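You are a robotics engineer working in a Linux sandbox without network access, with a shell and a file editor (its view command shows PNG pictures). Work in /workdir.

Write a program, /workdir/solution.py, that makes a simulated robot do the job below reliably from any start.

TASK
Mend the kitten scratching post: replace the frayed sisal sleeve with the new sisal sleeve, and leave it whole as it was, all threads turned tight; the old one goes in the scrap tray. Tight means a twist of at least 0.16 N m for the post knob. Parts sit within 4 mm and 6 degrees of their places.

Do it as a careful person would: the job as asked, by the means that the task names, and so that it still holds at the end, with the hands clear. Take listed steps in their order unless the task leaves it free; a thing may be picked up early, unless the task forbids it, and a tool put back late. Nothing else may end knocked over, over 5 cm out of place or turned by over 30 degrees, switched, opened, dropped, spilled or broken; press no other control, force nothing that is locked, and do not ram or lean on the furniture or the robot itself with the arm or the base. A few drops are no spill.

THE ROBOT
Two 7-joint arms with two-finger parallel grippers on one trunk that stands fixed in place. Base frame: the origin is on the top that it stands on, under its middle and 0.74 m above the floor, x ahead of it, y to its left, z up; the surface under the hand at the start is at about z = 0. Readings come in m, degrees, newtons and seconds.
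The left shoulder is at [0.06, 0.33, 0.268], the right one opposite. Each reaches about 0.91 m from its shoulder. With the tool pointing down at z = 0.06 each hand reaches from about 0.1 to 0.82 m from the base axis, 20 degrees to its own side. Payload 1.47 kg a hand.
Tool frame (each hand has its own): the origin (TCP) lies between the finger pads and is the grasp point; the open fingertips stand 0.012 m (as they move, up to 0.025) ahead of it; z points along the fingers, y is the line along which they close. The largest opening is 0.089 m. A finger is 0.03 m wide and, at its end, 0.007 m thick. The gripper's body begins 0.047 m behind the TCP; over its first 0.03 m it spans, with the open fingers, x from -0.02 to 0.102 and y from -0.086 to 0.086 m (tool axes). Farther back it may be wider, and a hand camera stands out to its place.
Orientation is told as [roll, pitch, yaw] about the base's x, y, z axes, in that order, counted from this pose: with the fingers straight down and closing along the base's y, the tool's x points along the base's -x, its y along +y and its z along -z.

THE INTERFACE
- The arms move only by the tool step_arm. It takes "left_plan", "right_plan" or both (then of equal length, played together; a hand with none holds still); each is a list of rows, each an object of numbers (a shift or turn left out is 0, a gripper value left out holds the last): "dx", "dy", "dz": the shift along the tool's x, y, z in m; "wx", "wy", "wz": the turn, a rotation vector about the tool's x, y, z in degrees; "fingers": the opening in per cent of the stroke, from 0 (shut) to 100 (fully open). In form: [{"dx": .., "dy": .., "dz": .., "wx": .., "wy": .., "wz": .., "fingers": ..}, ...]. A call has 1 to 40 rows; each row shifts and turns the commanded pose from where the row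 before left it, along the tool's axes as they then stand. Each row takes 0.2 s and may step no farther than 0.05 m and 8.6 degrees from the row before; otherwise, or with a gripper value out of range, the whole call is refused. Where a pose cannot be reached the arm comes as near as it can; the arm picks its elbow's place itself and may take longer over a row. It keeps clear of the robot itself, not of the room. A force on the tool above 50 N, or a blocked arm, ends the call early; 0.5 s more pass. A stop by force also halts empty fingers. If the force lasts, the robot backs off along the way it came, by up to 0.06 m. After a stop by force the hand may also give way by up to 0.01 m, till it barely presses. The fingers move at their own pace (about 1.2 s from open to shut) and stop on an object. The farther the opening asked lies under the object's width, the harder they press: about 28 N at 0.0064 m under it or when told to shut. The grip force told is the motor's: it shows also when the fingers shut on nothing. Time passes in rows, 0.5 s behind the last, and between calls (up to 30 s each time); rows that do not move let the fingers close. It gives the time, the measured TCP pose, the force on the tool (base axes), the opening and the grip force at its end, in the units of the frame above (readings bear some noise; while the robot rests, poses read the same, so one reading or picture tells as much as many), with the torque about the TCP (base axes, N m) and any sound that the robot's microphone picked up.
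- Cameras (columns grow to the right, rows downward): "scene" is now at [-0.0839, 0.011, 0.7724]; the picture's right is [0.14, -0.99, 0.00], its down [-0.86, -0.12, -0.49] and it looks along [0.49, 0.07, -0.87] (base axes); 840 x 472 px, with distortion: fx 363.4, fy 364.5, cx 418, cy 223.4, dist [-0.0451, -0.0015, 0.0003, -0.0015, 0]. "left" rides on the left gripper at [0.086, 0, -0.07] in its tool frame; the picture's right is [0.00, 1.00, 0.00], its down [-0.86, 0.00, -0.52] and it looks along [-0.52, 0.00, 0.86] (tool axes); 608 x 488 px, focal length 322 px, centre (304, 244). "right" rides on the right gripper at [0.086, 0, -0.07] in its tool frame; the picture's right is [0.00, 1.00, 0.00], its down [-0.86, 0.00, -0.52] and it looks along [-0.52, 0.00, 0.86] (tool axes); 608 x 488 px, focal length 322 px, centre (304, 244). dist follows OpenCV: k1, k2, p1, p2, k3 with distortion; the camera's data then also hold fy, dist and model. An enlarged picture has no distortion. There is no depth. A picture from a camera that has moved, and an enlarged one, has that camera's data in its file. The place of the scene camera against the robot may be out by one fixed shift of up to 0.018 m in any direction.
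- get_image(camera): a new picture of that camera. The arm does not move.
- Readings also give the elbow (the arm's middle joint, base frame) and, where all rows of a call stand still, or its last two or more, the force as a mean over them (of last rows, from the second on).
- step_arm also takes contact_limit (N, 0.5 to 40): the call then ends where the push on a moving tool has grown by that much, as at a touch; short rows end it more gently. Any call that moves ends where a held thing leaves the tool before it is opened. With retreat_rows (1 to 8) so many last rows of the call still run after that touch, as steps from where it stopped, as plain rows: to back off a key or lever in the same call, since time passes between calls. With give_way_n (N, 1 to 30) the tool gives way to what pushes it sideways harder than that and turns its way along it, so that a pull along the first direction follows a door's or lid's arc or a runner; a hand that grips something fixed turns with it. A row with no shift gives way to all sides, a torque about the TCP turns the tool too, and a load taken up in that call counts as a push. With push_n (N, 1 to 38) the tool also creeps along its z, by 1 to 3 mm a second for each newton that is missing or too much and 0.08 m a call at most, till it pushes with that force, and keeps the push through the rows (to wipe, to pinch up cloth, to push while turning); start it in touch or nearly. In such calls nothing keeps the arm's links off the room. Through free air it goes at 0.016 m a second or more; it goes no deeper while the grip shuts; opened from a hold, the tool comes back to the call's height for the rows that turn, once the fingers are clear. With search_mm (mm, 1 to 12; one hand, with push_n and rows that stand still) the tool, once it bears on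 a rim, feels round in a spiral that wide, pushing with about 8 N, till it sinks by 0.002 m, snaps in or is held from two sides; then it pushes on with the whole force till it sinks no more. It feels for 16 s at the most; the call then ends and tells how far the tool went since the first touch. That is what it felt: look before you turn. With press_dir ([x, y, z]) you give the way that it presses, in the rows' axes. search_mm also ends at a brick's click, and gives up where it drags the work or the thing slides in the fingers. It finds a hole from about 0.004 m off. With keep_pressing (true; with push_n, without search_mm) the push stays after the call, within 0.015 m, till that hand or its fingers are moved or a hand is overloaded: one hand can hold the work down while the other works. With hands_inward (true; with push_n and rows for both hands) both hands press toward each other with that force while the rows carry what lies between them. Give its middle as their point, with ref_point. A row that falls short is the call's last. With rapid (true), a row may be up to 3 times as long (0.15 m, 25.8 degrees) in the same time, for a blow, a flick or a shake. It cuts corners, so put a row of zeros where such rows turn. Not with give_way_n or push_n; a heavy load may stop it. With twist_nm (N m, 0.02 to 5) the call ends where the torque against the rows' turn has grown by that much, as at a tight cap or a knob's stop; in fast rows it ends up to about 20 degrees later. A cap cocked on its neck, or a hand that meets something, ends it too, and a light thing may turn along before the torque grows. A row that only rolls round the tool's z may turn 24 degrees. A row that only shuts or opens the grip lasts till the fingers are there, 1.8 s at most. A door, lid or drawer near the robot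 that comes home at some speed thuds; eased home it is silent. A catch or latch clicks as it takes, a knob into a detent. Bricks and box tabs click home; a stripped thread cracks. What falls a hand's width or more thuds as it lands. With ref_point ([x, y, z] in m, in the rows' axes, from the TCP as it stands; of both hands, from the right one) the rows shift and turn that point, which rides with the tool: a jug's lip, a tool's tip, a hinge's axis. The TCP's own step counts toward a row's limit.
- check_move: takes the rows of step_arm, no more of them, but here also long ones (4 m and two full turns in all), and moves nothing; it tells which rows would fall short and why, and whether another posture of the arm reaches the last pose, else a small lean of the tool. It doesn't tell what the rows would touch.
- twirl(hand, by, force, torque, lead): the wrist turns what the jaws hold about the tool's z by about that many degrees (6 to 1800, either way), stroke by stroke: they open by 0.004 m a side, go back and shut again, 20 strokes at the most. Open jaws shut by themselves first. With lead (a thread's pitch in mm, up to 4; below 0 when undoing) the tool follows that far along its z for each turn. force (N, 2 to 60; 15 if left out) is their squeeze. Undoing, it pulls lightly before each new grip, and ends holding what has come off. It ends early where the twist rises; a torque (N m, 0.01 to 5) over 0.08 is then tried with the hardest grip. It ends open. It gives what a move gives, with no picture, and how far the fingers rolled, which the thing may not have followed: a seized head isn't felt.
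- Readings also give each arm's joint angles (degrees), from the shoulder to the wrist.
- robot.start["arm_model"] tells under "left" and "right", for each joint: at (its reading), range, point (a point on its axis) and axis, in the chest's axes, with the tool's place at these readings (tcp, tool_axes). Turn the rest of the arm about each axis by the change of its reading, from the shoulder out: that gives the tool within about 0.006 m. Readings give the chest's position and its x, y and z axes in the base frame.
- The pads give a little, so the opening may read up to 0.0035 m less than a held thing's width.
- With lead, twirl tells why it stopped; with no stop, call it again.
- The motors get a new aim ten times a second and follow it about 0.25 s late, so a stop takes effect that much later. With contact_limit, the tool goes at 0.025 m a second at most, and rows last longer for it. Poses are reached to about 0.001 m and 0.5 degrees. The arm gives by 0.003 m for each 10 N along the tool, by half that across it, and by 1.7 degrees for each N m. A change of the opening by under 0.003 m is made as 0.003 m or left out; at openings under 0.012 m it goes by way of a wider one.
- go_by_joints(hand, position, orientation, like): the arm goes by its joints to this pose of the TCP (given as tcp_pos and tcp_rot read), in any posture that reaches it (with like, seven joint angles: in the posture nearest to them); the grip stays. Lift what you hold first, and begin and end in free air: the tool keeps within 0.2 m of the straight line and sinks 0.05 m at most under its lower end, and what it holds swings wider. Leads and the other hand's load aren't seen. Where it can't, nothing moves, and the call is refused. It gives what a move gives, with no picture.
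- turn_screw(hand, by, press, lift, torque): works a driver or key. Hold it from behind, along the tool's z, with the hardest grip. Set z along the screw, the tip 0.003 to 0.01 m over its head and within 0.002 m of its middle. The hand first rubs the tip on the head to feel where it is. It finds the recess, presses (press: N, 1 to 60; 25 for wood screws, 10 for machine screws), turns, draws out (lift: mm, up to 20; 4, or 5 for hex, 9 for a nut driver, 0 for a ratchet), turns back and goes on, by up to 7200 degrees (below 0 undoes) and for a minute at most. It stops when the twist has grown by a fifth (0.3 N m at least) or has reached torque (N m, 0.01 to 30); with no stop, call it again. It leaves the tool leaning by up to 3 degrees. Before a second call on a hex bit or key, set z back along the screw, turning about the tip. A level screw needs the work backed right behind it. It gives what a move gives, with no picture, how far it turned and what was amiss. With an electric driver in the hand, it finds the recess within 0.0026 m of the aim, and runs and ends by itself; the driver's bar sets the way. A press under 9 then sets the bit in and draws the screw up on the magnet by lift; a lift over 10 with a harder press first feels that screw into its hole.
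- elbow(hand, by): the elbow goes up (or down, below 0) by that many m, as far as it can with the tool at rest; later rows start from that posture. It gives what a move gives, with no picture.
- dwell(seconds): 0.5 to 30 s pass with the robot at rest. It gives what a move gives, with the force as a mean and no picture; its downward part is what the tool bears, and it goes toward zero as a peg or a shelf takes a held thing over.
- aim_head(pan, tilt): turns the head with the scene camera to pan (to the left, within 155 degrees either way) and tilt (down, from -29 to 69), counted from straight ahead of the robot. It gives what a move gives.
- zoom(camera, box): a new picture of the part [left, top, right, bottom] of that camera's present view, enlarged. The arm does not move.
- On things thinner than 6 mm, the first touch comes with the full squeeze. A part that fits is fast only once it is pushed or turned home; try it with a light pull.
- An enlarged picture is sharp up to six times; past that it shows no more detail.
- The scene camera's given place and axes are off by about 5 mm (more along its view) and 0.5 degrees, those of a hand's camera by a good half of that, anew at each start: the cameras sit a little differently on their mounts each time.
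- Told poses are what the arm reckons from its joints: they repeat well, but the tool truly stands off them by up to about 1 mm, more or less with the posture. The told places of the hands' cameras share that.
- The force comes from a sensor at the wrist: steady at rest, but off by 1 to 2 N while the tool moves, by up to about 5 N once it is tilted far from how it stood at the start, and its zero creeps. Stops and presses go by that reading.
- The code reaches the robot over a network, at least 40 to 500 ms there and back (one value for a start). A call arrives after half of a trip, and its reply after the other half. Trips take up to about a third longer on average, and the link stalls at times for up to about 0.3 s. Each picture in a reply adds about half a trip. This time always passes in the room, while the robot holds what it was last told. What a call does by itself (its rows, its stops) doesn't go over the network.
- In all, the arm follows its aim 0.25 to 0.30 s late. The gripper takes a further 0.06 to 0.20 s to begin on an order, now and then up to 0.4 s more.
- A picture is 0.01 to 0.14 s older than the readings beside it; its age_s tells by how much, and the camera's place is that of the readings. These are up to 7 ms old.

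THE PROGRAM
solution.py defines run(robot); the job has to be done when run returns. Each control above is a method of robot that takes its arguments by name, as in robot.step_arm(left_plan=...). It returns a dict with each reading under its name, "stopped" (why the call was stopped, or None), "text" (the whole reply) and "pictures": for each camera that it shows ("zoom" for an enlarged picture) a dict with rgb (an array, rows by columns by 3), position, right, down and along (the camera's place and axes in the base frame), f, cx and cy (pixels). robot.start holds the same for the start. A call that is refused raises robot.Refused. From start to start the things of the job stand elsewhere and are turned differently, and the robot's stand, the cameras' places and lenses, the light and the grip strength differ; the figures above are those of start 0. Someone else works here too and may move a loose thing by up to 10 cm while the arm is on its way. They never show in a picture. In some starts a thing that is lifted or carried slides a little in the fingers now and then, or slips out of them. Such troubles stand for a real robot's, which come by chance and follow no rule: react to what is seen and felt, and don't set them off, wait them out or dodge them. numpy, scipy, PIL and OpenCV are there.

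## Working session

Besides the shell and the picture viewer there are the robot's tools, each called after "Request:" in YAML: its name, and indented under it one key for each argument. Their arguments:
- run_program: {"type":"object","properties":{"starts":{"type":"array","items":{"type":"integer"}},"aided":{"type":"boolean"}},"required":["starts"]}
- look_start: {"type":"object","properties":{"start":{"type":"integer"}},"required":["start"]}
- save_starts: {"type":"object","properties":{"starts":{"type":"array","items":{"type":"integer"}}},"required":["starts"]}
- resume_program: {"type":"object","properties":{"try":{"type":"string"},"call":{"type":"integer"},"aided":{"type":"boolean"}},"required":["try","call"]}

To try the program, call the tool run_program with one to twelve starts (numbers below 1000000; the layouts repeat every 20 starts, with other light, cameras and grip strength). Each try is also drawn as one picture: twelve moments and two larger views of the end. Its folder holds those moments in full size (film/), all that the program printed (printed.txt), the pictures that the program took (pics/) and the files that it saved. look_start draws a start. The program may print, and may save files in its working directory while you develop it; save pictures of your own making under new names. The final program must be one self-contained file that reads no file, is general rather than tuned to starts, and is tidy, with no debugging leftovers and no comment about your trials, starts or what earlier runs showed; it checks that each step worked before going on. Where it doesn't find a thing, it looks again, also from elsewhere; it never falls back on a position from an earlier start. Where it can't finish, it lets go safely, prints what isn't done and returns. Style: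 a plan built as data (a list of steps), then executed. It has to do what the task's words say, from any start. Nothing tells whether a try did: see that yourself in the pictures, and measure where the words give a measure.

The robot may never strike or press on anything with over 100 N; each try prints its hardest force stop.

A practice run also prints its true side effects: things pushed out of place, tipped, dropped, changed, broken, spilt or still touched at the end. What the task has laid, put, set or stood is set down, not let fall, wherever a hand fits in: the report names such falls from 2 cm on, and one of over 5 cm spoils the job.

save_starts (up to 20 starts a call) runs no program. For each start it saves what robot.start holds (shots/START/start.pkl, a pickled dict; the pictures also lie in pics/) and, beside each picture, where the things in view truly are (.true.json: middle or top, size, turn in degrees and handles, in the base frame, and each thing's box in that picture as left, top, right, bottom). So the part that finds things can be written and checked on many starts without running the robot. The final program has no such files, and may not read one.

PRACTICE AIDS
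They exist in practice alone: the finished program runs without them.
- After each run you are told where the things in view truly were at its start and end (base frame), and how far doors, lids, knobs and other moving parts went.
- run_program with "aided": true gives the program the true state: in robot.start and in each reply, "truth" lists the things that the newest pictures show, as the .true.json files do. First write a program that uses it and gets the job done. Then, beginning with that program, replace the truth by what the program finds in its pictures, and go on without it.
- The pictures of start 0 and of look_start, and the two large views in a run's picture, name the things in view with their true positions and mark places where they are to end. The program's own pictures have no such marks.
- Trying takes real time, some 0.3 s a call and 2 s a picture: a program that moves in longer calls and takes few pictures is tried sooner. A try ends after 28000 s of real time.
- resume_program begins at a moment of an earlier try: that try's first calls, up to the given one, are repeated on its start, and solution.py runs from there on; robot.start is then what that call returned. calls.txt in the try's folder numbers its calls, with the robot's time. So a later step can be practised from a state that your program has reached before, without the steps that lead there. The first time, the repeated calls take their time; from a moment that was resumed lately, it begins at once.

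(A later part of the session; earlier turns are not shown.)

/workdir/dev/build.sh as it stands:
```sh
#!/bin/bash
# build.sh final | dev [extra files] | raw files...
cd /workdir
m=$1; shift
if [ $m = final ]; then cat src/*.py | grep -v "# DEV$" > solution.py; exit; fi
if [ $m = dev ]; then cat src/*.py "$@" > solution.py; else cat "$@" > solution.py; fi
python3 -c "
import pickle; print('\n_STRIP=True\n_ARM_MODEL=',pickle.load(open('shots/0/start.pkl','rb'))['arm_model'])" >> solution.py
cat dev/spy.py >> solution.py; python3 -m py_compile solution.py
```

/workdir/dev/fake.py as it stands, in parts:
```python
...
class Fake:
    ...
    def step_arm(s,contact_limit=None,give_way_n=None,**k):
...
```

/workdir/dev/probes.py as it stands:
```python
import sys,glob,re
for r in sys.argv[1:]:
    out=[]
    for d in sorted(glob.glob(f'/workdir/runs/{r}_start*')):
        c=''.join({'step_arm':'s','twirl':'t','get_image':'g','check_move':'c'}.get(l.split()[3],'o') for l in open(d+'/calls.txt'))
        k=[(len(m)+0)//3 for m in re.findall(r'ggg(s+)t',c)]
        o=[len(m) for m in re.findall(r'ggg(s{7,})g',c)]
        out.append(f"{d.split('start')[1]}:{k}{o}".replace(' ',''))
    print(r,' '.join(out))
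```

Request:
run_program:
  starts: [180,181,182,183,184,185,186,187,188,189,190,191]

```text
start 180: the program ran to its end; ended at 950 s after 286 calls; force stops 0; side effects: none; picture: runs/050_start180/film.png
truly, at the start (base frame, m): new sisal sleeve middle [0.214, 0.248, 0.085], turned -9.0 degrees; oak ring middle [0.29, 0.07, 0.19], turned -90.0 degrees; grooming brush ring middle [0.29, 0.07, 0.213], turned -90.0 degrees; toy arm middle [0.29, 0.07, 0.248], turned -90.0 degrees; post knob middle [0.29, 0.07, 0.257], turned -90.0 degrees; frayed sisal sleeve middle [0.29, 0.07, 0.107], turned -90.0 degrees; scrap tray inside top [0.29, -0.128, 0.014], turned -90.0 degrees
truly, at the end (base frame, m): new sisal sleeve middle [0.29, 0.069, 0.107], turned 66.0 degrees; oak ring middle [0.29, 0.069, 0.19], turned -158.0 degrees; grooming brush ring middle [0.29, 0.069, 0.213], turned -61.0 degrees; toy arm middle [0.29, 0.07, 0.248], turned -90.0 degrees; post knob middle [0.29, 0.07, 0.257], turned -103.0 degrees; frayed sisal sleeve middle [0.289, -0.129, 0.04], turned -90.0 degrees; scrap tray inside top [0.29, -0.128, 0.014], turned -90.0 degrees
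The scratching post is mended.

start 181: the program ran to its end; ended at 1007 s after 289 calls; force stops 0; side effects: none; picture: runs/050_start181/film.png
truly, at the start (base frame, m): new sisal sleeve middle [0.248, 0.255, 0.085], turned 156.0 degrees; oak ring middle [0.29, 0.07, 0.19], turned -90.0 degrees; grooming brush ring middle [0.29, 0.07, 0.213], turned -90.0 degrees; toy arm middle [0.29, 0.07, 0.248], turned -90.0 degrees; post knob middle [0.29, 0.07, 0.257], turned -90.0 degrees; frayed sisal sleeve middle [0.29, 0.07, 0.107], turned -90.0 degrees; scrap tray inside top [0.29, -0.128, 0.014], turned -90.0 degrees
truly, at the end (base frame, m): new sisal sleeve middle [0.29, 0.07, 0.107], turned -179.0 degrees; oak ring middle [0.291, 0.07, 0.19], turned -118.0 degrees; grooming brush ring middle [0.29, 0.07, 0.213], turned 19.0 degrees; toy arm middle [0.291, 0.07, 0.248], turned -90.0 degrees; post knob middle [0.29, 0.07, 0.257], turned -100.0 degrees; frayed sisal sleeve middle [0.291, -0.128, 0.04], turned -90.0 degrees; scrap tray inside top [0.29, -0.128, 0.014], turned -90.0 degrees
The scratching post is mended.

start 182: the program ran to its end; ended at 976 s after 285 calls; force stops 0; side effects: none; picture: runs/050_start182/film.png
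truly, at the start (base frame, m): new sisal sleeve middle [0.266, 0.215, 0.085], turned 178.0 degrees; oak ring middle [0.29, 0.02, 0.19], turned -90.0 degrees; grooming brush ring middle [0.29, 0.02, 0.213], turned -90.0 degrees; toy arm middle [0.29, 0.02, 0.248], turned -90.0 degrees; post knob middle [0.29, 0.02, 0.257], turned -90.0 degrees; frayed sisal sleeve middle [0.29, 0.02, 0.107], turned -90.0 degrees; scrap tray inside top [0.29, -0.178, 0.014], turned -90.0 degrees; scratching post leaflet middle [0.56, -0.032, 0.133], turned -89.0 degrees
truly, at the end (base frame, m): new sisal sleeve middle [0.29, 0.019, 0.107], turned -138.0 degrees; oak ring middle [0.291, 0.02, 0.19], turned -21.0 degrees; grooming brush ring middle [0.29, 0.019, 0.213], turned -15.0 degrees; toy arm middle [0.291, 0.02, 0.248], turned -90.0 degrees; post knob middle [0.29, 0.02, 0.257], turned 103.0 degrees; frayed sisal sleeve middle [0.289, -0.178, 0.04], turned -100.0 degrees; scrap tray inside top [0.29, -0.178, 0.014], turned -90.0 degrees
The scratching post is mended.

start 183: the program ran to its end; ended at 1097 s after 332 calls; force stops 0; side effects: none; picture: runs/050_start183/film.png
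truly, at the start (base frame, m): new sisal sleeve middle [0.219, 0.322, 0.085], turned 96.0 degrees; oak ring middle [0.24, 0.17, 0.19], turned -90.0 degrees; grooming brush ring middle [0.24, 0.17, 0.213], turned -90.0 degrees; toy arm middle [0.24, 0.17, 0.248], turned -90.0 degrees; post knob middle [0.24, 0.17, 0.257], turned -90.0 degrees; frayed sisal sleeve middle [0.24, 0.17, 0.107], turned -90.0 degrees; scrap tray inside top [0.24, -0.028, 0.014], turned -90.0 degrees; scratching post leaflet middle [0.508, 0.151, 0.133], turned -81.0 degrees; scrap tray middle [0.24, -0.028, 0.026], turned -90.0 degrees; kitten post foot middle [0.24, 0.17, 0.133], turned -90.0 degrees
truly, at the end (base frame, m): new sisal sleeve middle [0.24, 0.171, 0.107], turned 105.0 degrees; oak ring middle [0.241, 0.17, 0.19], turned -54.0 degrees; grooming brush ring middle [0.241, 0.17, 0.213], turned 100.0 degrees; toy arm middle [0.241, 0.171, 0.248], turned 90.0 degrees; post knob middle [0.24, 0.17, 0.257], turned 149.0 degrees; frayed sisal sleeve middle [0.24, -0.037, 0.04], turned -89.0 degrees; scrap tray inside top [0.24, -0.028, 0.014], turned -90.0 degrees
put the toy arm back: the part has left the fingers
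screw the post knob on tight: the fingers do not hold the post knob
The scratching post is mended.

start 184: the program ran to its end; ended at 1058 s after 325 calls; force stops 0; side effects: none; picture: runs/050_start184/film.png
truly, at the start (base frame, m): new sisal sleeve middle [0.217, 0.283, 0.085], turned -155.0 degrees; oak ring middle [0.29, 0.07, 0.19], turned -90.0 degrees; grooming brush ring middle [0.29, 0.07, 0.213], turned -90.0 degrees; toy arm middle [0.29, 0.07, 0.248], turned -90.0 degrees; post knob middle [0.29, 0.07, 0.257], turned -90.0 degrees; frayed sisal sleeve middle [0.29, 0.07, 0.107], turned -90.0 degrees; scrap tray inside top [0.29, -0.128, 0.014], turned -90.0 degrees; scratching post leaflet middle [0.584, -0.031, 0.133], turned -85.0 degrees
truly, at the end (base frame, m): new sisal sleeve middle [0.288, 0.072, 0.107], turned -118.0 degrees; oak ring middle [0.289, 0.072, 0.19], turned -37.0 degrees; grooming brush ring middle [0.289, 0.072, 0.213], turned -50.0 degrees; toy arm middle [0.29, 0.072, 0.248], turned 88.0 degrees; post knob middle [0.289, 0.072, 0.257], turned -122.0 degrees; frayed sisal sleeve middle [0.291, -0.13, 0.04], turned -90.0 degrees; scrap tray inside top [0.29, -0.128, 0.014], turned -90.0 degrees
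lay the toy arm aside: the part has left the fingers
The scratching post is mended.

start 185: the program ran to its end; ended at 952 s after 287 calls; force stops 0; side effects: none; picture: runs/050_start185/film.png
truly, at the start (base frame, m): new sisal sleeve middle [0.23, 0.224, 0.085], turned -173.0 degrees; oak ring middle [0.29, 0.07, 0.19], turned -90.0 degrees; grooming brush ring middle [0.29, 0.07, 0.213], turned -90.0 degrees; toy arm middle [0.29, 0.07, 0.248], turned -90.0 degrees; post knob middle [0.29, 0.07, 0.257], turned -90.0 degrees; frayed sisal sleeve middle [0.29, 0.07, 0.107], turned -90.0 degrees; scrap tray inside top [0.29, -0.128, 0.014], turned -90.0 degrees
truly, at the end (base frame, m): new sisal sleeve middle [0.29, 0.071, 0.107], turned -99.0 degrees; oak ring middle [0.291, 0.071, 0.19], turned 140.0 degrees; grooming brush ring middle [0.29, 0.07, 0.213], turned 129.0 degrees; toy arm middle [0.29, 0.071, 0.248], turned -90.0 degrees; post knob middle [0.29, 0.07, 0.257], turned 89.0 degrees; frayed sisal sleeve middle [0.289, -0.126, 0.04], turned -82.0 degrees; scrap tray inside top [0.29, -0.128, 0.014], turned -90.0 degrees
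The scratching post is mended.

start 186: the program ran to its end; ended at 965 s after 280 calls; force stops 0; side effects: none; picture: runs/050_start186/film.png
truly, at the start (base frame, m): new sisal sleeve middle [0.203, 0.217, 0.085], turned -12.0 degrees; oak ring middle [0.29, 0.07, 0.19], turned -90.0 degrees; grooming brush ring middle [0.29, 0.07, 0.213], turned -90.0 degrees; toy arm middle [0.29, 0.07, 0.248], turned -90.0 degrees; post knob middle [0.29, 0.07, 0.257], turned -90.0 degrees; frayed sisal sleeve middle [0.29, 0.07, 0.107], turned -90.0 degrees; scrap tray inside top [0.29, -0.128, 0.014], turned -90.0 degrees; scrap tray middle [0.29, -0.128, 0.026], turned -90.0 degrees
truly, at the end (base frame, m): new sisal sleeve middle [0.29, 0.07, 0.107], turned 16.0 degrees; oak ring middle [0.291, 0.07, 0.19], turned -13.0 degrees; grooming brush ring middle [0.291, 0.07, 0.213], turned 83.0 degrees; toy arm middle [0.29, 0.07, 0.248], turned -91.0 degrees; post knob middle [0.29, 0.07, 0.257], turned -98.0 degrees; frayed sisal sleeve middle [0.291, -0.129, 0.04], turned -91.0 degrees; scrap tray inside top [0.29, -0.128, 0.014], turned -90.0 degrees
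The scratching post is mended.

start 187: the program ran to its end; ended at 1008 s after 310 calls; force stops 0; side effects: none; picture: runs/050_start187/film.png
truly, at the start (base frame, m): new sisal sleeve middle [0.21, 0.293, 0.085], turned 123.0 degrees; oak ring middle [0.29, 0.12, 0.19], turned -90.0 degrees; grooming brush ring middle [0.29, 0.12, 0.213], turned -90.0 degrees; toy arm middle [0.29, 0.12, 0.248], turned -90.0 degrees; post knob middle [0.29, 0.12, 0.257], turned -90.0 degrees; frayed sisal sleeve middle [0.29, 0.12, 0.107], turned -90.0 degrees; scrap tray inside top [0.29, -0.078, 0.014], turned -90.0 degrees; scrap tray middle [0.29, -0.078, 0.026], turned -90.0 degrees; kitten post foot middle [0.29, 0.12, 0.133], turned -90.0 degrees; scratching post leaflet middle [0.575, 0.168, 0.133], turned -99.0 degrees
truly, at the end (base frame, m): new sisal sleeve middle [0.29, 0.121, 0.107], turned 162.0 degrees; oak ring middle [0.291, 0.121, 0.19], turned 94.0 degrees; grooming brush ring middle [0.291, 0.121, 0.213], turned -155.0 degrees; toy arm middle [0.291, 0.122, 0.248], turned -89.0 degrees; post knob middle [0.291, 0.121, 0.257], turned -58.0 degrees; frayed sisal sleeve middle [0.29, -0.077, 0.04], turned -90.0 degrees; scrap tray inside top [0.29, -0.078, 0.014], turned -90.0 degrees
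The scratching post is mended.

start 188: the program ran to its end; ended at 1148 s after 317 calls; force stops 0; side effects: none; picture: runs/050_start188/film.png
truly, at the start (base frame, m): new sisal sleeve middle [0.244, 0.221, 0.085], turned -45.0 degrees; oak ring middle [0.29, 0.07, 0.19], turned -90.0 degrees; grooming brush ring middle [0.29, 0.07, 0.213], turned -90.0 degrees; toy arm middle [0.29, 0.07, 0.248], turned -90.0 degrees; post knob middle [0.29, 0.07, 0.257], turned -90.0 degrees; frayed sisal sleeve middle [0.29, 0.07, 0.107], turned -90.0 degrees; scrap tray inside top [0.29, -0.128, 0.014], turned -90.0 degrees; scratching post leaflet middle [0.545, 0.155, 0.133], turned -100.0 degrees
truly, at the end (base frame, m): new sisal sleeve middle [0.29, 0.069, 0.107], turned -70.0 degrees; oak ring middle [0.291, 0.069, 0.19], turned 23.0 degrees; grooming brush ring middle [0.291, 0.069, 0.213], turned -17.0 degrees; toy arm middle [0.29, 0.07, 0.248], turned -90.0 degrees; post knob middle [0.29, 0.07, 0.257], turned 114.0 degrees; frayed sisal sleeve middle [0.291, -0.128, 0.04], turned -90.0 degrees; scrap tray inside top [0.29, -0.128, 0.014], turned -90.0 degrees
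lay the frayed sleeve in the scrap tray: the part has left the fingers
The scratching post is mended.

start 189: the program ran to its end; ended at 1119 s after 334 calls; force stops 0; side effects: none; picture: runs/050_start189/film.png
truly, at the start (base frame, m): new sisal sleeve middle [0.634, -0.017, 0.085], turned -119.0 degrees; oak ring middle [0.47, 0.01, 0.19], turned 180.0 degrees; grooming brush ring middle [0.47, 0.01, 0.213], turned -180.0 degrees; toy arm middle [0.47, 0.01, 0.248], turned -180.0 degrees; post knob middle [0.47, 0.01, 0.257], turned -180.0 degrees; frayed sisal sleeve middle [0.47, 0.01, 0.107], turned -180.0 degrees; scrap tray inside top [0.272, 0.01, 0.014], turned 180.0 degrees
truly, at the end (base frame, m): new sisal sleeve middle [0.471, 0.01, 0.107], turned -131.0 degrees; oak ring middle [0.47, 0.011, 0.19], turned 142.0 degrees; grooming brush ring middle [0.47, 0.01, 0.213], turned 145.0 degrees; toy arm middle [0.47, 0.01, 0.248], turned -180.0 degrees; post knob middle [0.47, 0.01, 0.257], turned 0.0 degrees; frayed sisal sleeve middle [0.263, 0.008, 0.04], turned -170.0 degrees
put the new sleeve on: the new sleeve is out of line with the post
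The scratching post is mended.

start 190: the program ran to its end; ended at 1055 s after 324 calls; force stops 0; side effects: none; picture: runs/050_start190/film.png
truly, at the start (base frame, m): new sisal sleeve middle [0.311, 0.247, 0.085], turned -64.0 degrees; oak ring middle [0.29, 0.07, 0.19], turned -90.0 degrees; grooming brush ring middle [0.29, 0.07, 0.213], turned -90.0 degrees; toy arm middle [0.29, 0.07, 0.248], turned -90.0 degrees; post knob middle [0.29, 0.07, 0.257], turned -90.0 degrees; frayed sisal sleeve middle [0.29, 0.07, 0.107], turned -90.0 degrees; scrap tray inside top [0.29, -0.128, 0.014], turned -90.0 degrees; kitten post foot middle [0.29, 0.07, 0.133], turned -90.0 degrees; scratching post leaflet middle [0.56, 0.114, 0.133], turned -83.0 degrees
truly, at the end (base frame, m): new sisal sleeve middle [0.29, 0.07, 0.107], turned 6.0 degrees; oak ring middle [0.291, 0.07, 0.19], turned -56.0 degrees; grooming brush ring middle [0.29, 0.07, 0.213], turned -42.0 degrees; toy arm middle [0.291, 0.07, 0.248], turned 90.0 degrees; post knob middle [0.29, 0.07, 0.257], turned -78.0 degrees; frayed sisal sleeve middle [0.291, -0.132, 0.04], turned -90.0 degrees; scrap tray inside top [0.29, -0.128, 0.014], turned -90.0 degrees
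The scratching post is mended.

start 191: the program ran to its end; ended at 1105 s after 297 calls; force stops 0; side effects: none; picture: runs/050_start191/film.png
truly, at the start (base frame, m): new sisal sleeve middle [0.313, 0.255, 0.085], turned 99.0 degrees; oak ring middle [0.29, 0.07, 0.19], turned -90.0 degrees; grooming brush ring middle [0.29, 0.07, 0.213], turned -90.0 degrees; toy arm middle [0.29, 0.07, 0.248], turned -90.0 degrees; post knob middle [0.29, 0.07, 0.257], turned -90.0 degrees; frayed sisal sleeve middle [0.29, 0.07, 0.107], turned -90.0 degrees; scrap tray inside top [0.29, -0.128, 0.014], turned -90.0 degrees; scratching post leaflet middle [0.549, 0.009, 0.133], turned -96.0 degrees; kitten post foot middle [0.29, 0.07, 0.133], turned -90.0 degrees
truly, at the end (base frame, m): new sisal sleeve middle [0.29, 0.071, 0.107], turned 107.0 degrees; oak ring middle [0.291, 0.07, 0.19], turned -125.0 degrees; grooming brush ring middle [0.291, 0.069, 0.213], turned -40.0 degrees; toy arm middle [0.291, 0.07, 0.248], turned -90.0 degrees; post knob middle [0.29, 0.07, 0.257], turned 100.0 degrees; frayed sisal sleeve middle [0.291, -0.119, 0.04], turned -89.0 degrees; scrap tray inside top [0.29, -0.128, 0.014], turned -90.0 degrees
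The scratching post is mended.
```

```bash
cd /workdir && cmp solution.py dev/final_050.py && echo same; python3 dev/probes.py 050; for s in 183 186; do grep twirl runs/050_start$s/calls.txt | tail -1; done
```

```text
same
050 180:[2][10,9,10,9] 181:[2][9,9,9,9] 182:[2][9,9,9,9] 183:[2][10,9,9] 184:[3][29,23,9,9] 185:[2][9,9,9,9] 186:[2][9,9,9,9] 187:[4][9,9,28,9] 188:[4][9,9,10,9] 189:[2][9,10,9,9] 190:[4][9,10,9,9] 191:[2][9,9,9,9]
323 1078.6 s twirl
273 952.7 s twirl
```

View /workdir/runs/050_start190/film.png

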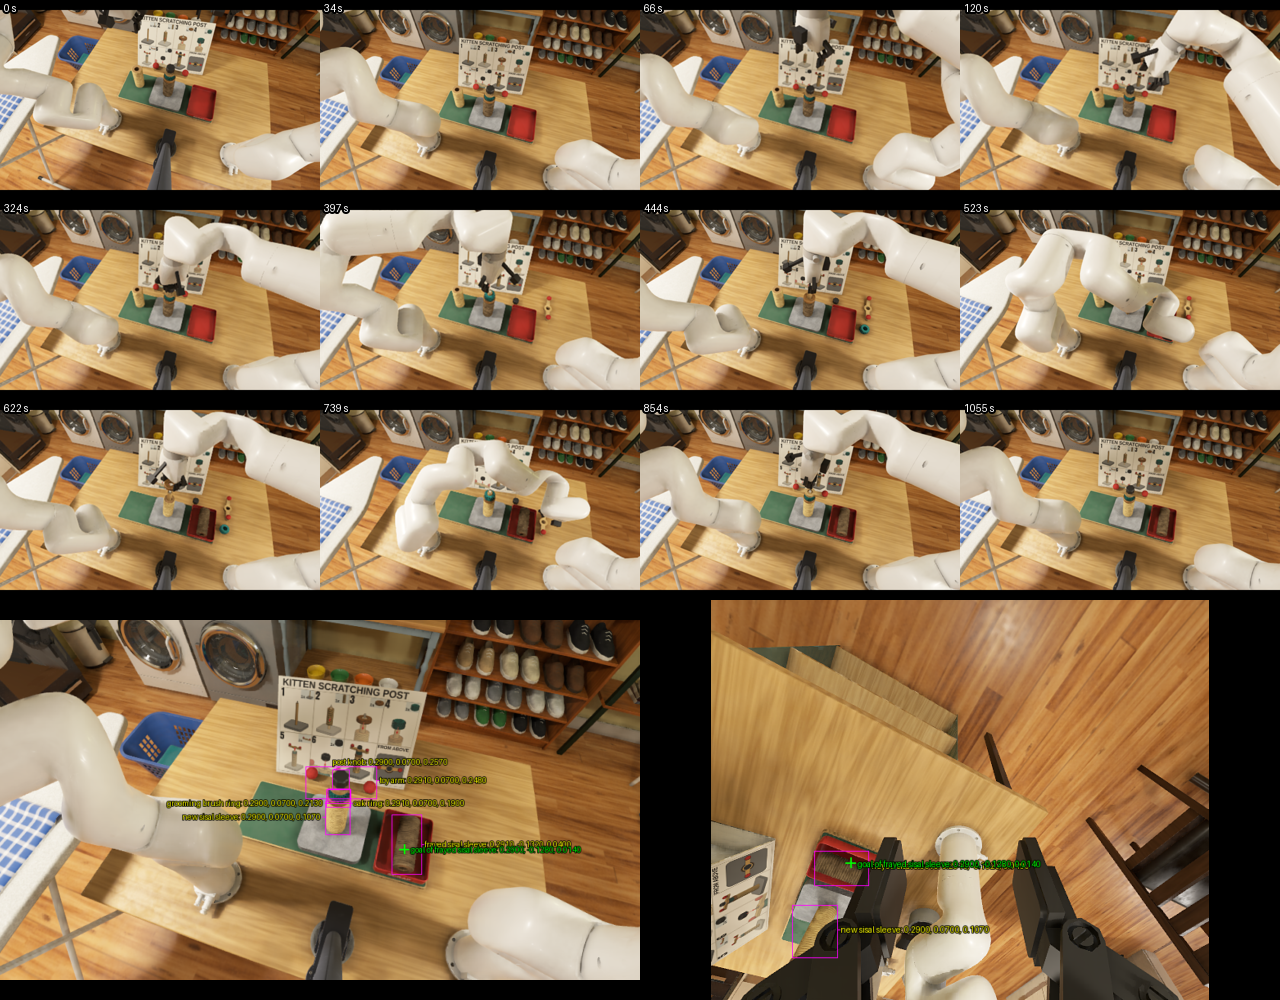

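```bash
cd /workdir && cat > solution.py <<'E'
def run(robot):
    s = robot.start; h = min(('left', 'right'), key=lambda h: s[h + '_tcp_pos'][2])
    def go(rows): return robot.step_arm(**{h + '_plan': rows})
    m0 = go([{}, {}])[h + '_moment'][2]; go([{'fingers': 0}])
    print('undoing twist', [round(go([{'wz': -.8}, {}, {}])[h + '_moment'][2] - m0, 2) for _ in range(24)])
E
```

```text
(no output)
```

Request:
resume_program:
  try: "050_start186"
  call: 273

```text
start 186: the program ran to its end; ended at 985 s after 26 calls; force stops 0; side effects: claw knob is still touched; picture: runs/051_start186/film.png
truly, at the start (base frame, m): new sisal sleeve middle [0.203, 0.217, 0.085], turned -12.0 degrees; oak ring middle [0.29, 0.07, 0.19], turned -90.0 degrees; grooming brush ring middle [0.29, 0.07, 0.213], turned -90.0 degrees; toy arm middle [0.29, 0.07, 0.248], turned -90.0 degrees; post knob middle [0.29, 0.07, 0.257], turned -90.0 degrees; frayed sisal sleeve middle [0.29, 0.07, 0.107], turned -90.0 degrees; scrap tray inside top [0.29, -0.128, 0.014], turned -90.0 degrees; scrap tray middle [0.29, -0.128, 0.026], turned -90.0 degrees
truly, at the end (base frame, m): new sisal sleeve middle [0.29, 0.07, 0.107], turned 17.0 degrees; oak ring middle [0.291, 0.07, 0.19], turned -13.0 degrees; grooming brush ring middle [0.291, 0.07, 0.213], turned 83.0 degrees; toy arm middle [0.29, 0.07, 0.248], turned -90.0 degrees; post knob middle [0.29, 0.07, 0.257], turned -80.0 degrees; frayed sisal sleeve middle [0.291, -0.129, 0.04], turned -91.0 degrees; scrap tray inside top [0.29, -0.128, 0.014], turned -90.0 degrees; kitten post foot middle [0.29, 0.07, 0.133], turned -90.0 degrees; mending board middle [0.29, 0.07, 0.005], turned -90.0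 degrees; scrap tray middle [0.29, -0.128, 0.026], turned -90.0 degrees; scratching post leaflet middle [0.583, 0.187, 0.133], turned -89.0 degrees
undoing twist [-0.24, -0.2, -0.25, -0.24, -0.24, -0.18, -0.17, -0.19, -0.15, -0.18, -0.14, -0.13, -0.14, -0.13, -0.13, -0.12, -0.12, -0.11, -0.09, -0.1, -0.09, -0.08, -0.05, -0.05]
```

```bash
cd /workdir && bash dev/build.sh final && cmp solution.py dev/final_050.py && echo restored; grep -nE "DEV|truth|open\(|pickle|start [0-9]" solution.py
```

```text
restored
```

Request:
run_program:
  starts: [192,193,194,195,196,197,198,199]

```text
start 192: the program ran to its end; ended at 1082 s after 295 calls; force stops 0; side effects: none; picture: runs/052_start192/film.png
truly, at the start (base frame, m): new sisal sleeve middle [0.228, 0.211, 0.085], turned -40.0 degrees; oak ring middle [0.29, 0.07, 0.19], turned -90.0 degrees; grooming brush ring middle [0.29, 0.07, 0.213], turned -90.0 degrees; toy arm middle [0.29, 0.07, 0.248], turned -90.0 degrees; post knob middle [0.29, 0.07, 0.257], turned -90.0 degrees; frayed sisal sleeve middle [0.29, 0.07, 0.107], turned -90.0 degrees; scrap tray inside top [0.29, -0.128, 0.014], turned -90.0 degrees
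truly, at the end (base frame, m): new sisal sleeve middle [0.29, 0.071, 0.107], turned -60.0 degrees; oak ring middle [0.29, 0.07, 0.19], turned 127.0 degrees; grooming brush ring middle [0.291, 0.071, 0.213], turned 99.0 degrees; toy arm middle [0.29, 0.071, 0.248], turned -90.0 degrees; post knob middle [0.29, 0.07, 0.257], turned -93.0 degrees; frayed sisal sleeve middle [0.29, -0.128, 0.04], turned -90.0 degrees; scrap tray inside top [0.29, -0.128, 0.014], turned -90.0 degrees
The scratching post is mended.

start 193: the program ran to its end; ended at 1016 s after 302 calls; force stops 0; side effects: none; picture: runs/052_start193/film.png
truly, at the start (base frame, m): new sisal sleeve middle [0.22, 0.257, 0.085], turned -110.0 degrees; oak ring middle [0.29, 0.07, 0.19], turned -90.0 degrees; grooming brush ring middle [0.29, 0.07, 0.213], turned -90.0 degrees; toy arm middle [0.29, 0.07, 0.248], turned -90.0 degrees; post knob middle [0.29, 0.07, 0.257], turned -90.0 degrees; frayed sisal sleeve middle [0.29, 0.07, 0.107], turned -90.0 degrees; scrap tray inside top [0.29, -0.128, 0.014], turned -90.0 degrees
truly, at the end (base frame, m): new sisal sleeve middle [0.292, 0.072, 0.107], turned -76.0 degrees; oak ring middle [0.292, 0.072, 0.19], turned -125.0 degrees; grooming brush ring middle [0.292, 0.072, 0.213], turned -7.0 degrees; toy arm middle [0.292, 0.072, 0.248], turned -94.0 degrees; post knob middle [0.292, 0.072, 0.257], turned 88.0 degrees; frayed sisal sleeve middle [0.291, -0.128, 0.04], turned -90.0 degrees; scrap tray inside top [0.29, -0.128, 0.014], turned -90.0 degrees
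The scratching post is mended.

start 194: the program ran to its end; ended at 1034 s after 301 calls; force stops 0; side effects: none; picture: runs/052_start194/film.png
truly, at the start (base frame, m): new sisal sleeve middle [0.313, 0.162, 0.085], turned -73.0 degrees; oak ring middle [0.29, 0.02, 0.19], turned -90.0 degrees; grooming brush ring middle [0.29, 0.02, 0.213], turned -90.0 degrees; toy arm middle [0.29, 0.02, 0.248], turned -90.0 degrees; post knob middle [0.29, 0.02, 0.257], turned -90.0 degrees; frayed sisal sleeve middle [0.29, 0.02, 0.107], turned -90.0 degrees; scrap tray inside top [0.29, -0.178, 0.014], turned -90.0 degrees; scratching post leaflet middle [0.562, 0.132, 0.133], turned -103.0 degrees; kitten post foot middle [0.29, 0.02, 0.133], turned -90.0 degrees; mending board middle [0.29, 0.02, 0.005], turned -90.0 degrees
truly, at the end (base frame, m): new sisal sleeve middle [0.289, 0.019, 0.107], turned -38.0 degrees; oak ring middle [0.29, 0.019, 0.19], turned -131.0 degrees; grooming brush ring middle [0.289, 0.019, 0.213], turned -47.0 degrees; toy arm middle [0.29, 0.02, 0.248], turned -90.0 degrees; post knob middle [0.29, 0.02, 0.257], turned 86.0 degrees; frayed sisal sleeve middle [0.291, -0.179, 0.04], turned -99.0 degrees; scrap tray inside top [0.29, -0.178, 0.014], turned -90.0 degrees
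The scratching post is mended.

start 195: the program ran to its end; ended at 1088 s after 288 calls; force stops 0; side effects: none; picture: runs/052_start195/film.png
truly, at the start (base frame, m): new sisal sleeve middle [0.322, 0.21, 0.085], turned -43.0 degrees; oak ring middle [0.29, 0.02, 0.19], turned -90.0 degrees; grooming brush ring middle [0.29, 0.02, 0.213], turned -90.0 degrees; toy arm middle [0.29, 0.02, 0.248], turned -90.0 degrees; post knob middle [0.29, 0.02, 0.257], turned -90.0 degrees; frayed sisal sleeve middle [0.29, 0.02, 0.107], turned -90.0 degrees; scrap tray inside top [0.29, -0.178, 0.014], turned -90.0 degrees; scratching post leaflet middle [0.601, -0.05, 0.133], turned -95.0 degrees; scrap tray middle [0.29, -0.178, 0.026], turned -90.0 degrees; kitten post foot middle [0.29, 0.02, 0.133], turned -90.0 degrees
truly, at the end (base frame, m): new sisal sleeve middle [0.29, 0.02, 0.107], turned -37.0 degrees; oak ring middle [0.291, 0.019, 0.19], turned -124.0 degrees; grooming brush ring middle [0.291, 0.019, 0.213], turned -21.0 degrees; toy arm middle [0.291, 0.019, 0.248], turned -90.0 degrees; post knob middle [0.29, 0.019, 0.257], turned 95.0 degrees; frayed sisal sleeve middle [0.292, -0.179, 0.04], turned -99.0 degrees; scrap tray inside top [0.29, -0.178, 0.014], turned -90.0 degrees
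The scratching post is mended.

start 196: the program ran to its end; ended at 990 s after 285 calls; force stops 0; side effects: none; picture: runs/052_start196/film.png
truly, at the start (base frame, m): new sisal sleeve middle [0.229, 0.301, 0.085], turned 41.0 degrees; oak ring middle [0.29, 0.12, 0.19], turned -90.0 degrees; grooming brush ring middle [0.29, 0.12, 0.213], turned -90.0 degrees; toy arm middle [0.29, 0.12, 0.248], turned -90.0 degrees; post knob middle [0.29, 0.12, 0.257], turned -90.0 degrees; frayed sisal sleeve middle [0.29, 0.12, 0.107], turned -90.0 degrees; scrap tray inside top [0.29, -0.078, 0.014], turned -90.0 degrees; kitten post foot middle [0.29, 0.12, 0.133], turned -90.0 degrees
truly, at the end (base frame, m): new sisal sleeve middle [0.291, 0.121, 0.107], turned 44.0 degrees; oak ring middle [0.291, 0.12, 0.19], turned -57.0 degrees; grooming brush ring middle [0.291, 0.12, 0.213], turned -129.0 degrees; toy arm middle [0.291, 0.12, 0.248], turned -90.0 degrees; post knob middle [0.291, 0.121, 0.257], turned 117.0 degrees; frayed sisal sleeve middle [0.291, -0.078, 0.04], turned -91.0 degrees; scrap tray inside top [0.29, -0.078, 0.014], turned -90.0 degrees
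The scratching post is mended.

start 197: the program ran to its end; ended at 1051 s after 306 calls; force stops 0; side effects: none; picture: runs/052_start197/film.png
truly, at the start (base frame, m): new sisal sleeve middle [0.276, 0.215, 0.085], turned -43.0 degrees; oak ring middle [0.29, 0.07, 0.19], turned -90.0 degrees; grooming brush ring middle [0.29, 0.07, 0.213], turned -90.0 degrees; toy arm middle [0.29, 0.07, 0.248], turned -90.0 degrees; post knob middle [0.29, 0.07, 0.257], turned -90.0 degrees; frayed sisal sleeve middle [0.29, 0.07, 0.107], turned -90.0 degrees; scrap tray inside top [0.29, -0.128, 0.014], turned -90.0 degrees
truly, at the end (base frame, m): new sisal sleeve middle [0.29, 0.07, 0.107], turned -21.0 degrees; oak ring middle [0.29, 0.071, 0.19], turned -121.0 degrees; grooming brush ring middle [0.291, 0.07, 0.213], turned -131.0 degrees; toy arm middle [0.29, 0.071, 0.248], turned -90.0 degrees; post knob middle [0.29, 0.07, 0.257], turned -94.0 degrees; frayed sisal sleeve middle [0.291, -0.128, 0.04], turned -90.0 degrees; scrap tray inside top [0.29, -0.128, 0.014], turned -90.0 degrees
The scratching post is mended.

start 198: the program ran to its end; ended at 1151 s after 319 calls; force stops 0; side effects: none; picture: runs/052_start198/film.png
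truly, at the start (base frame, m): new sisal sleeve middle [0.25, 0.217, 0.085], turned 65.0 degrees; oak ring middle [0.29, 0.07, 0.19], turned -90.0 degrees; grooming brush ring middle [0.29, 0.07, 0.213], turned -90.0 degrees; toy arm middle [0.29, 0.07, 0.248], turned -90.0 degrees; post knob middle [0.29, 0.07, 0.257], turned -90.0 degrees; frayed sisal sleeve middle [0.29, 0.07, 0.107], turned -90.0 degrees; scrap tray inside top [0.29, -0.128, 0.014], turned -90.0 degrees
truly, at the end (base frame, m): new sisal sleeve middle [0.29, 0.071, 0.107], turned 20.0 degrees; oak ring middle [0.29, 0.071, 0.19], turned -84.0 degrees; grooming brush ring middle [0.291, 0.071, 0.213], turned -159.0 degrees; toy arm middle [0.291, 0.07, 0.248], turned -90.0 degrees; post knob middle [0.29, 0.071, 0.257], turned 84.0 degrees; frayed sisal sleeve middle [0.29, -0.128, 0.04], turned -81.0 degrees; scrap tray inside top [0.29, -0.128, 0.014], turned -90.0 degrees
put the new sleeve on: the part has left the fingers
The scratching post is mended.

start 199: the program ran to its end; ended at 1122 s after 308 calls; force stops 0; side effects: none; picture: runs/052_start199/film.png
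truly, at the start (base frame, m): new sisal sleeve middle [0.334, 0.324, 0.085], turned -17.0 degrees; oak ring middle [0.29, 0.07, 0.19], turned -90.0 degrees; grooming brush ring middle [0.29, 0.07, 0.213], turned -90.0 degrees; toy arm middle [0.29, 0.07, 0.248], turned -90.0 degrees; post knob middle [0.29, 0.07, 0.257], turned -90.0 degrees; frayed sisal sleeve middle [0.29, 0.07, 0.107], turned -90.0 degrees; scrap tray inside top [0.29, -0.128, 0.014], turned -90.0 degrees; scrap tray middle [0.29, -0.128, 0.026], turned -90.0 degrees; kitten post foot middle [0.29, 0.07, 0.133], turned -90.0 degrees; scratching post leaflet middle [0.569, 0.111, 0.133], turned -108.0 degrees
truly, at the end (base frame, m): new sisal sleeve middle [0.29, 0.071, 0.107], turned -120.0 degrees; oak ring middle [0.291, 0.07, 0.19], turned -41.0 degrees; grooming brush ring middle [0.291, 0.071, 0.213], turned 50.0 degrees; toy arm middle [0.291, 0.072, 0.248], turned -90.0 degrees; post knob middle [0.291, 0.071, 0.257], turned -48.0 degrees; frayed sisal sleeve middle [0.287, -0.129, 0.04], turned -90.0 degrees; scrap tray inside top [0.29, -0.128, 0.014], turned -90.0 degrees
put the oak ring back: the left arm fell short of its pose
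The scratching post is mended.
```

```bash
cd /workdir && cmp solution.py dev/final_050.py && python3 -m py_compile solution.py && echo "final in place"
```

```text
final in place
```

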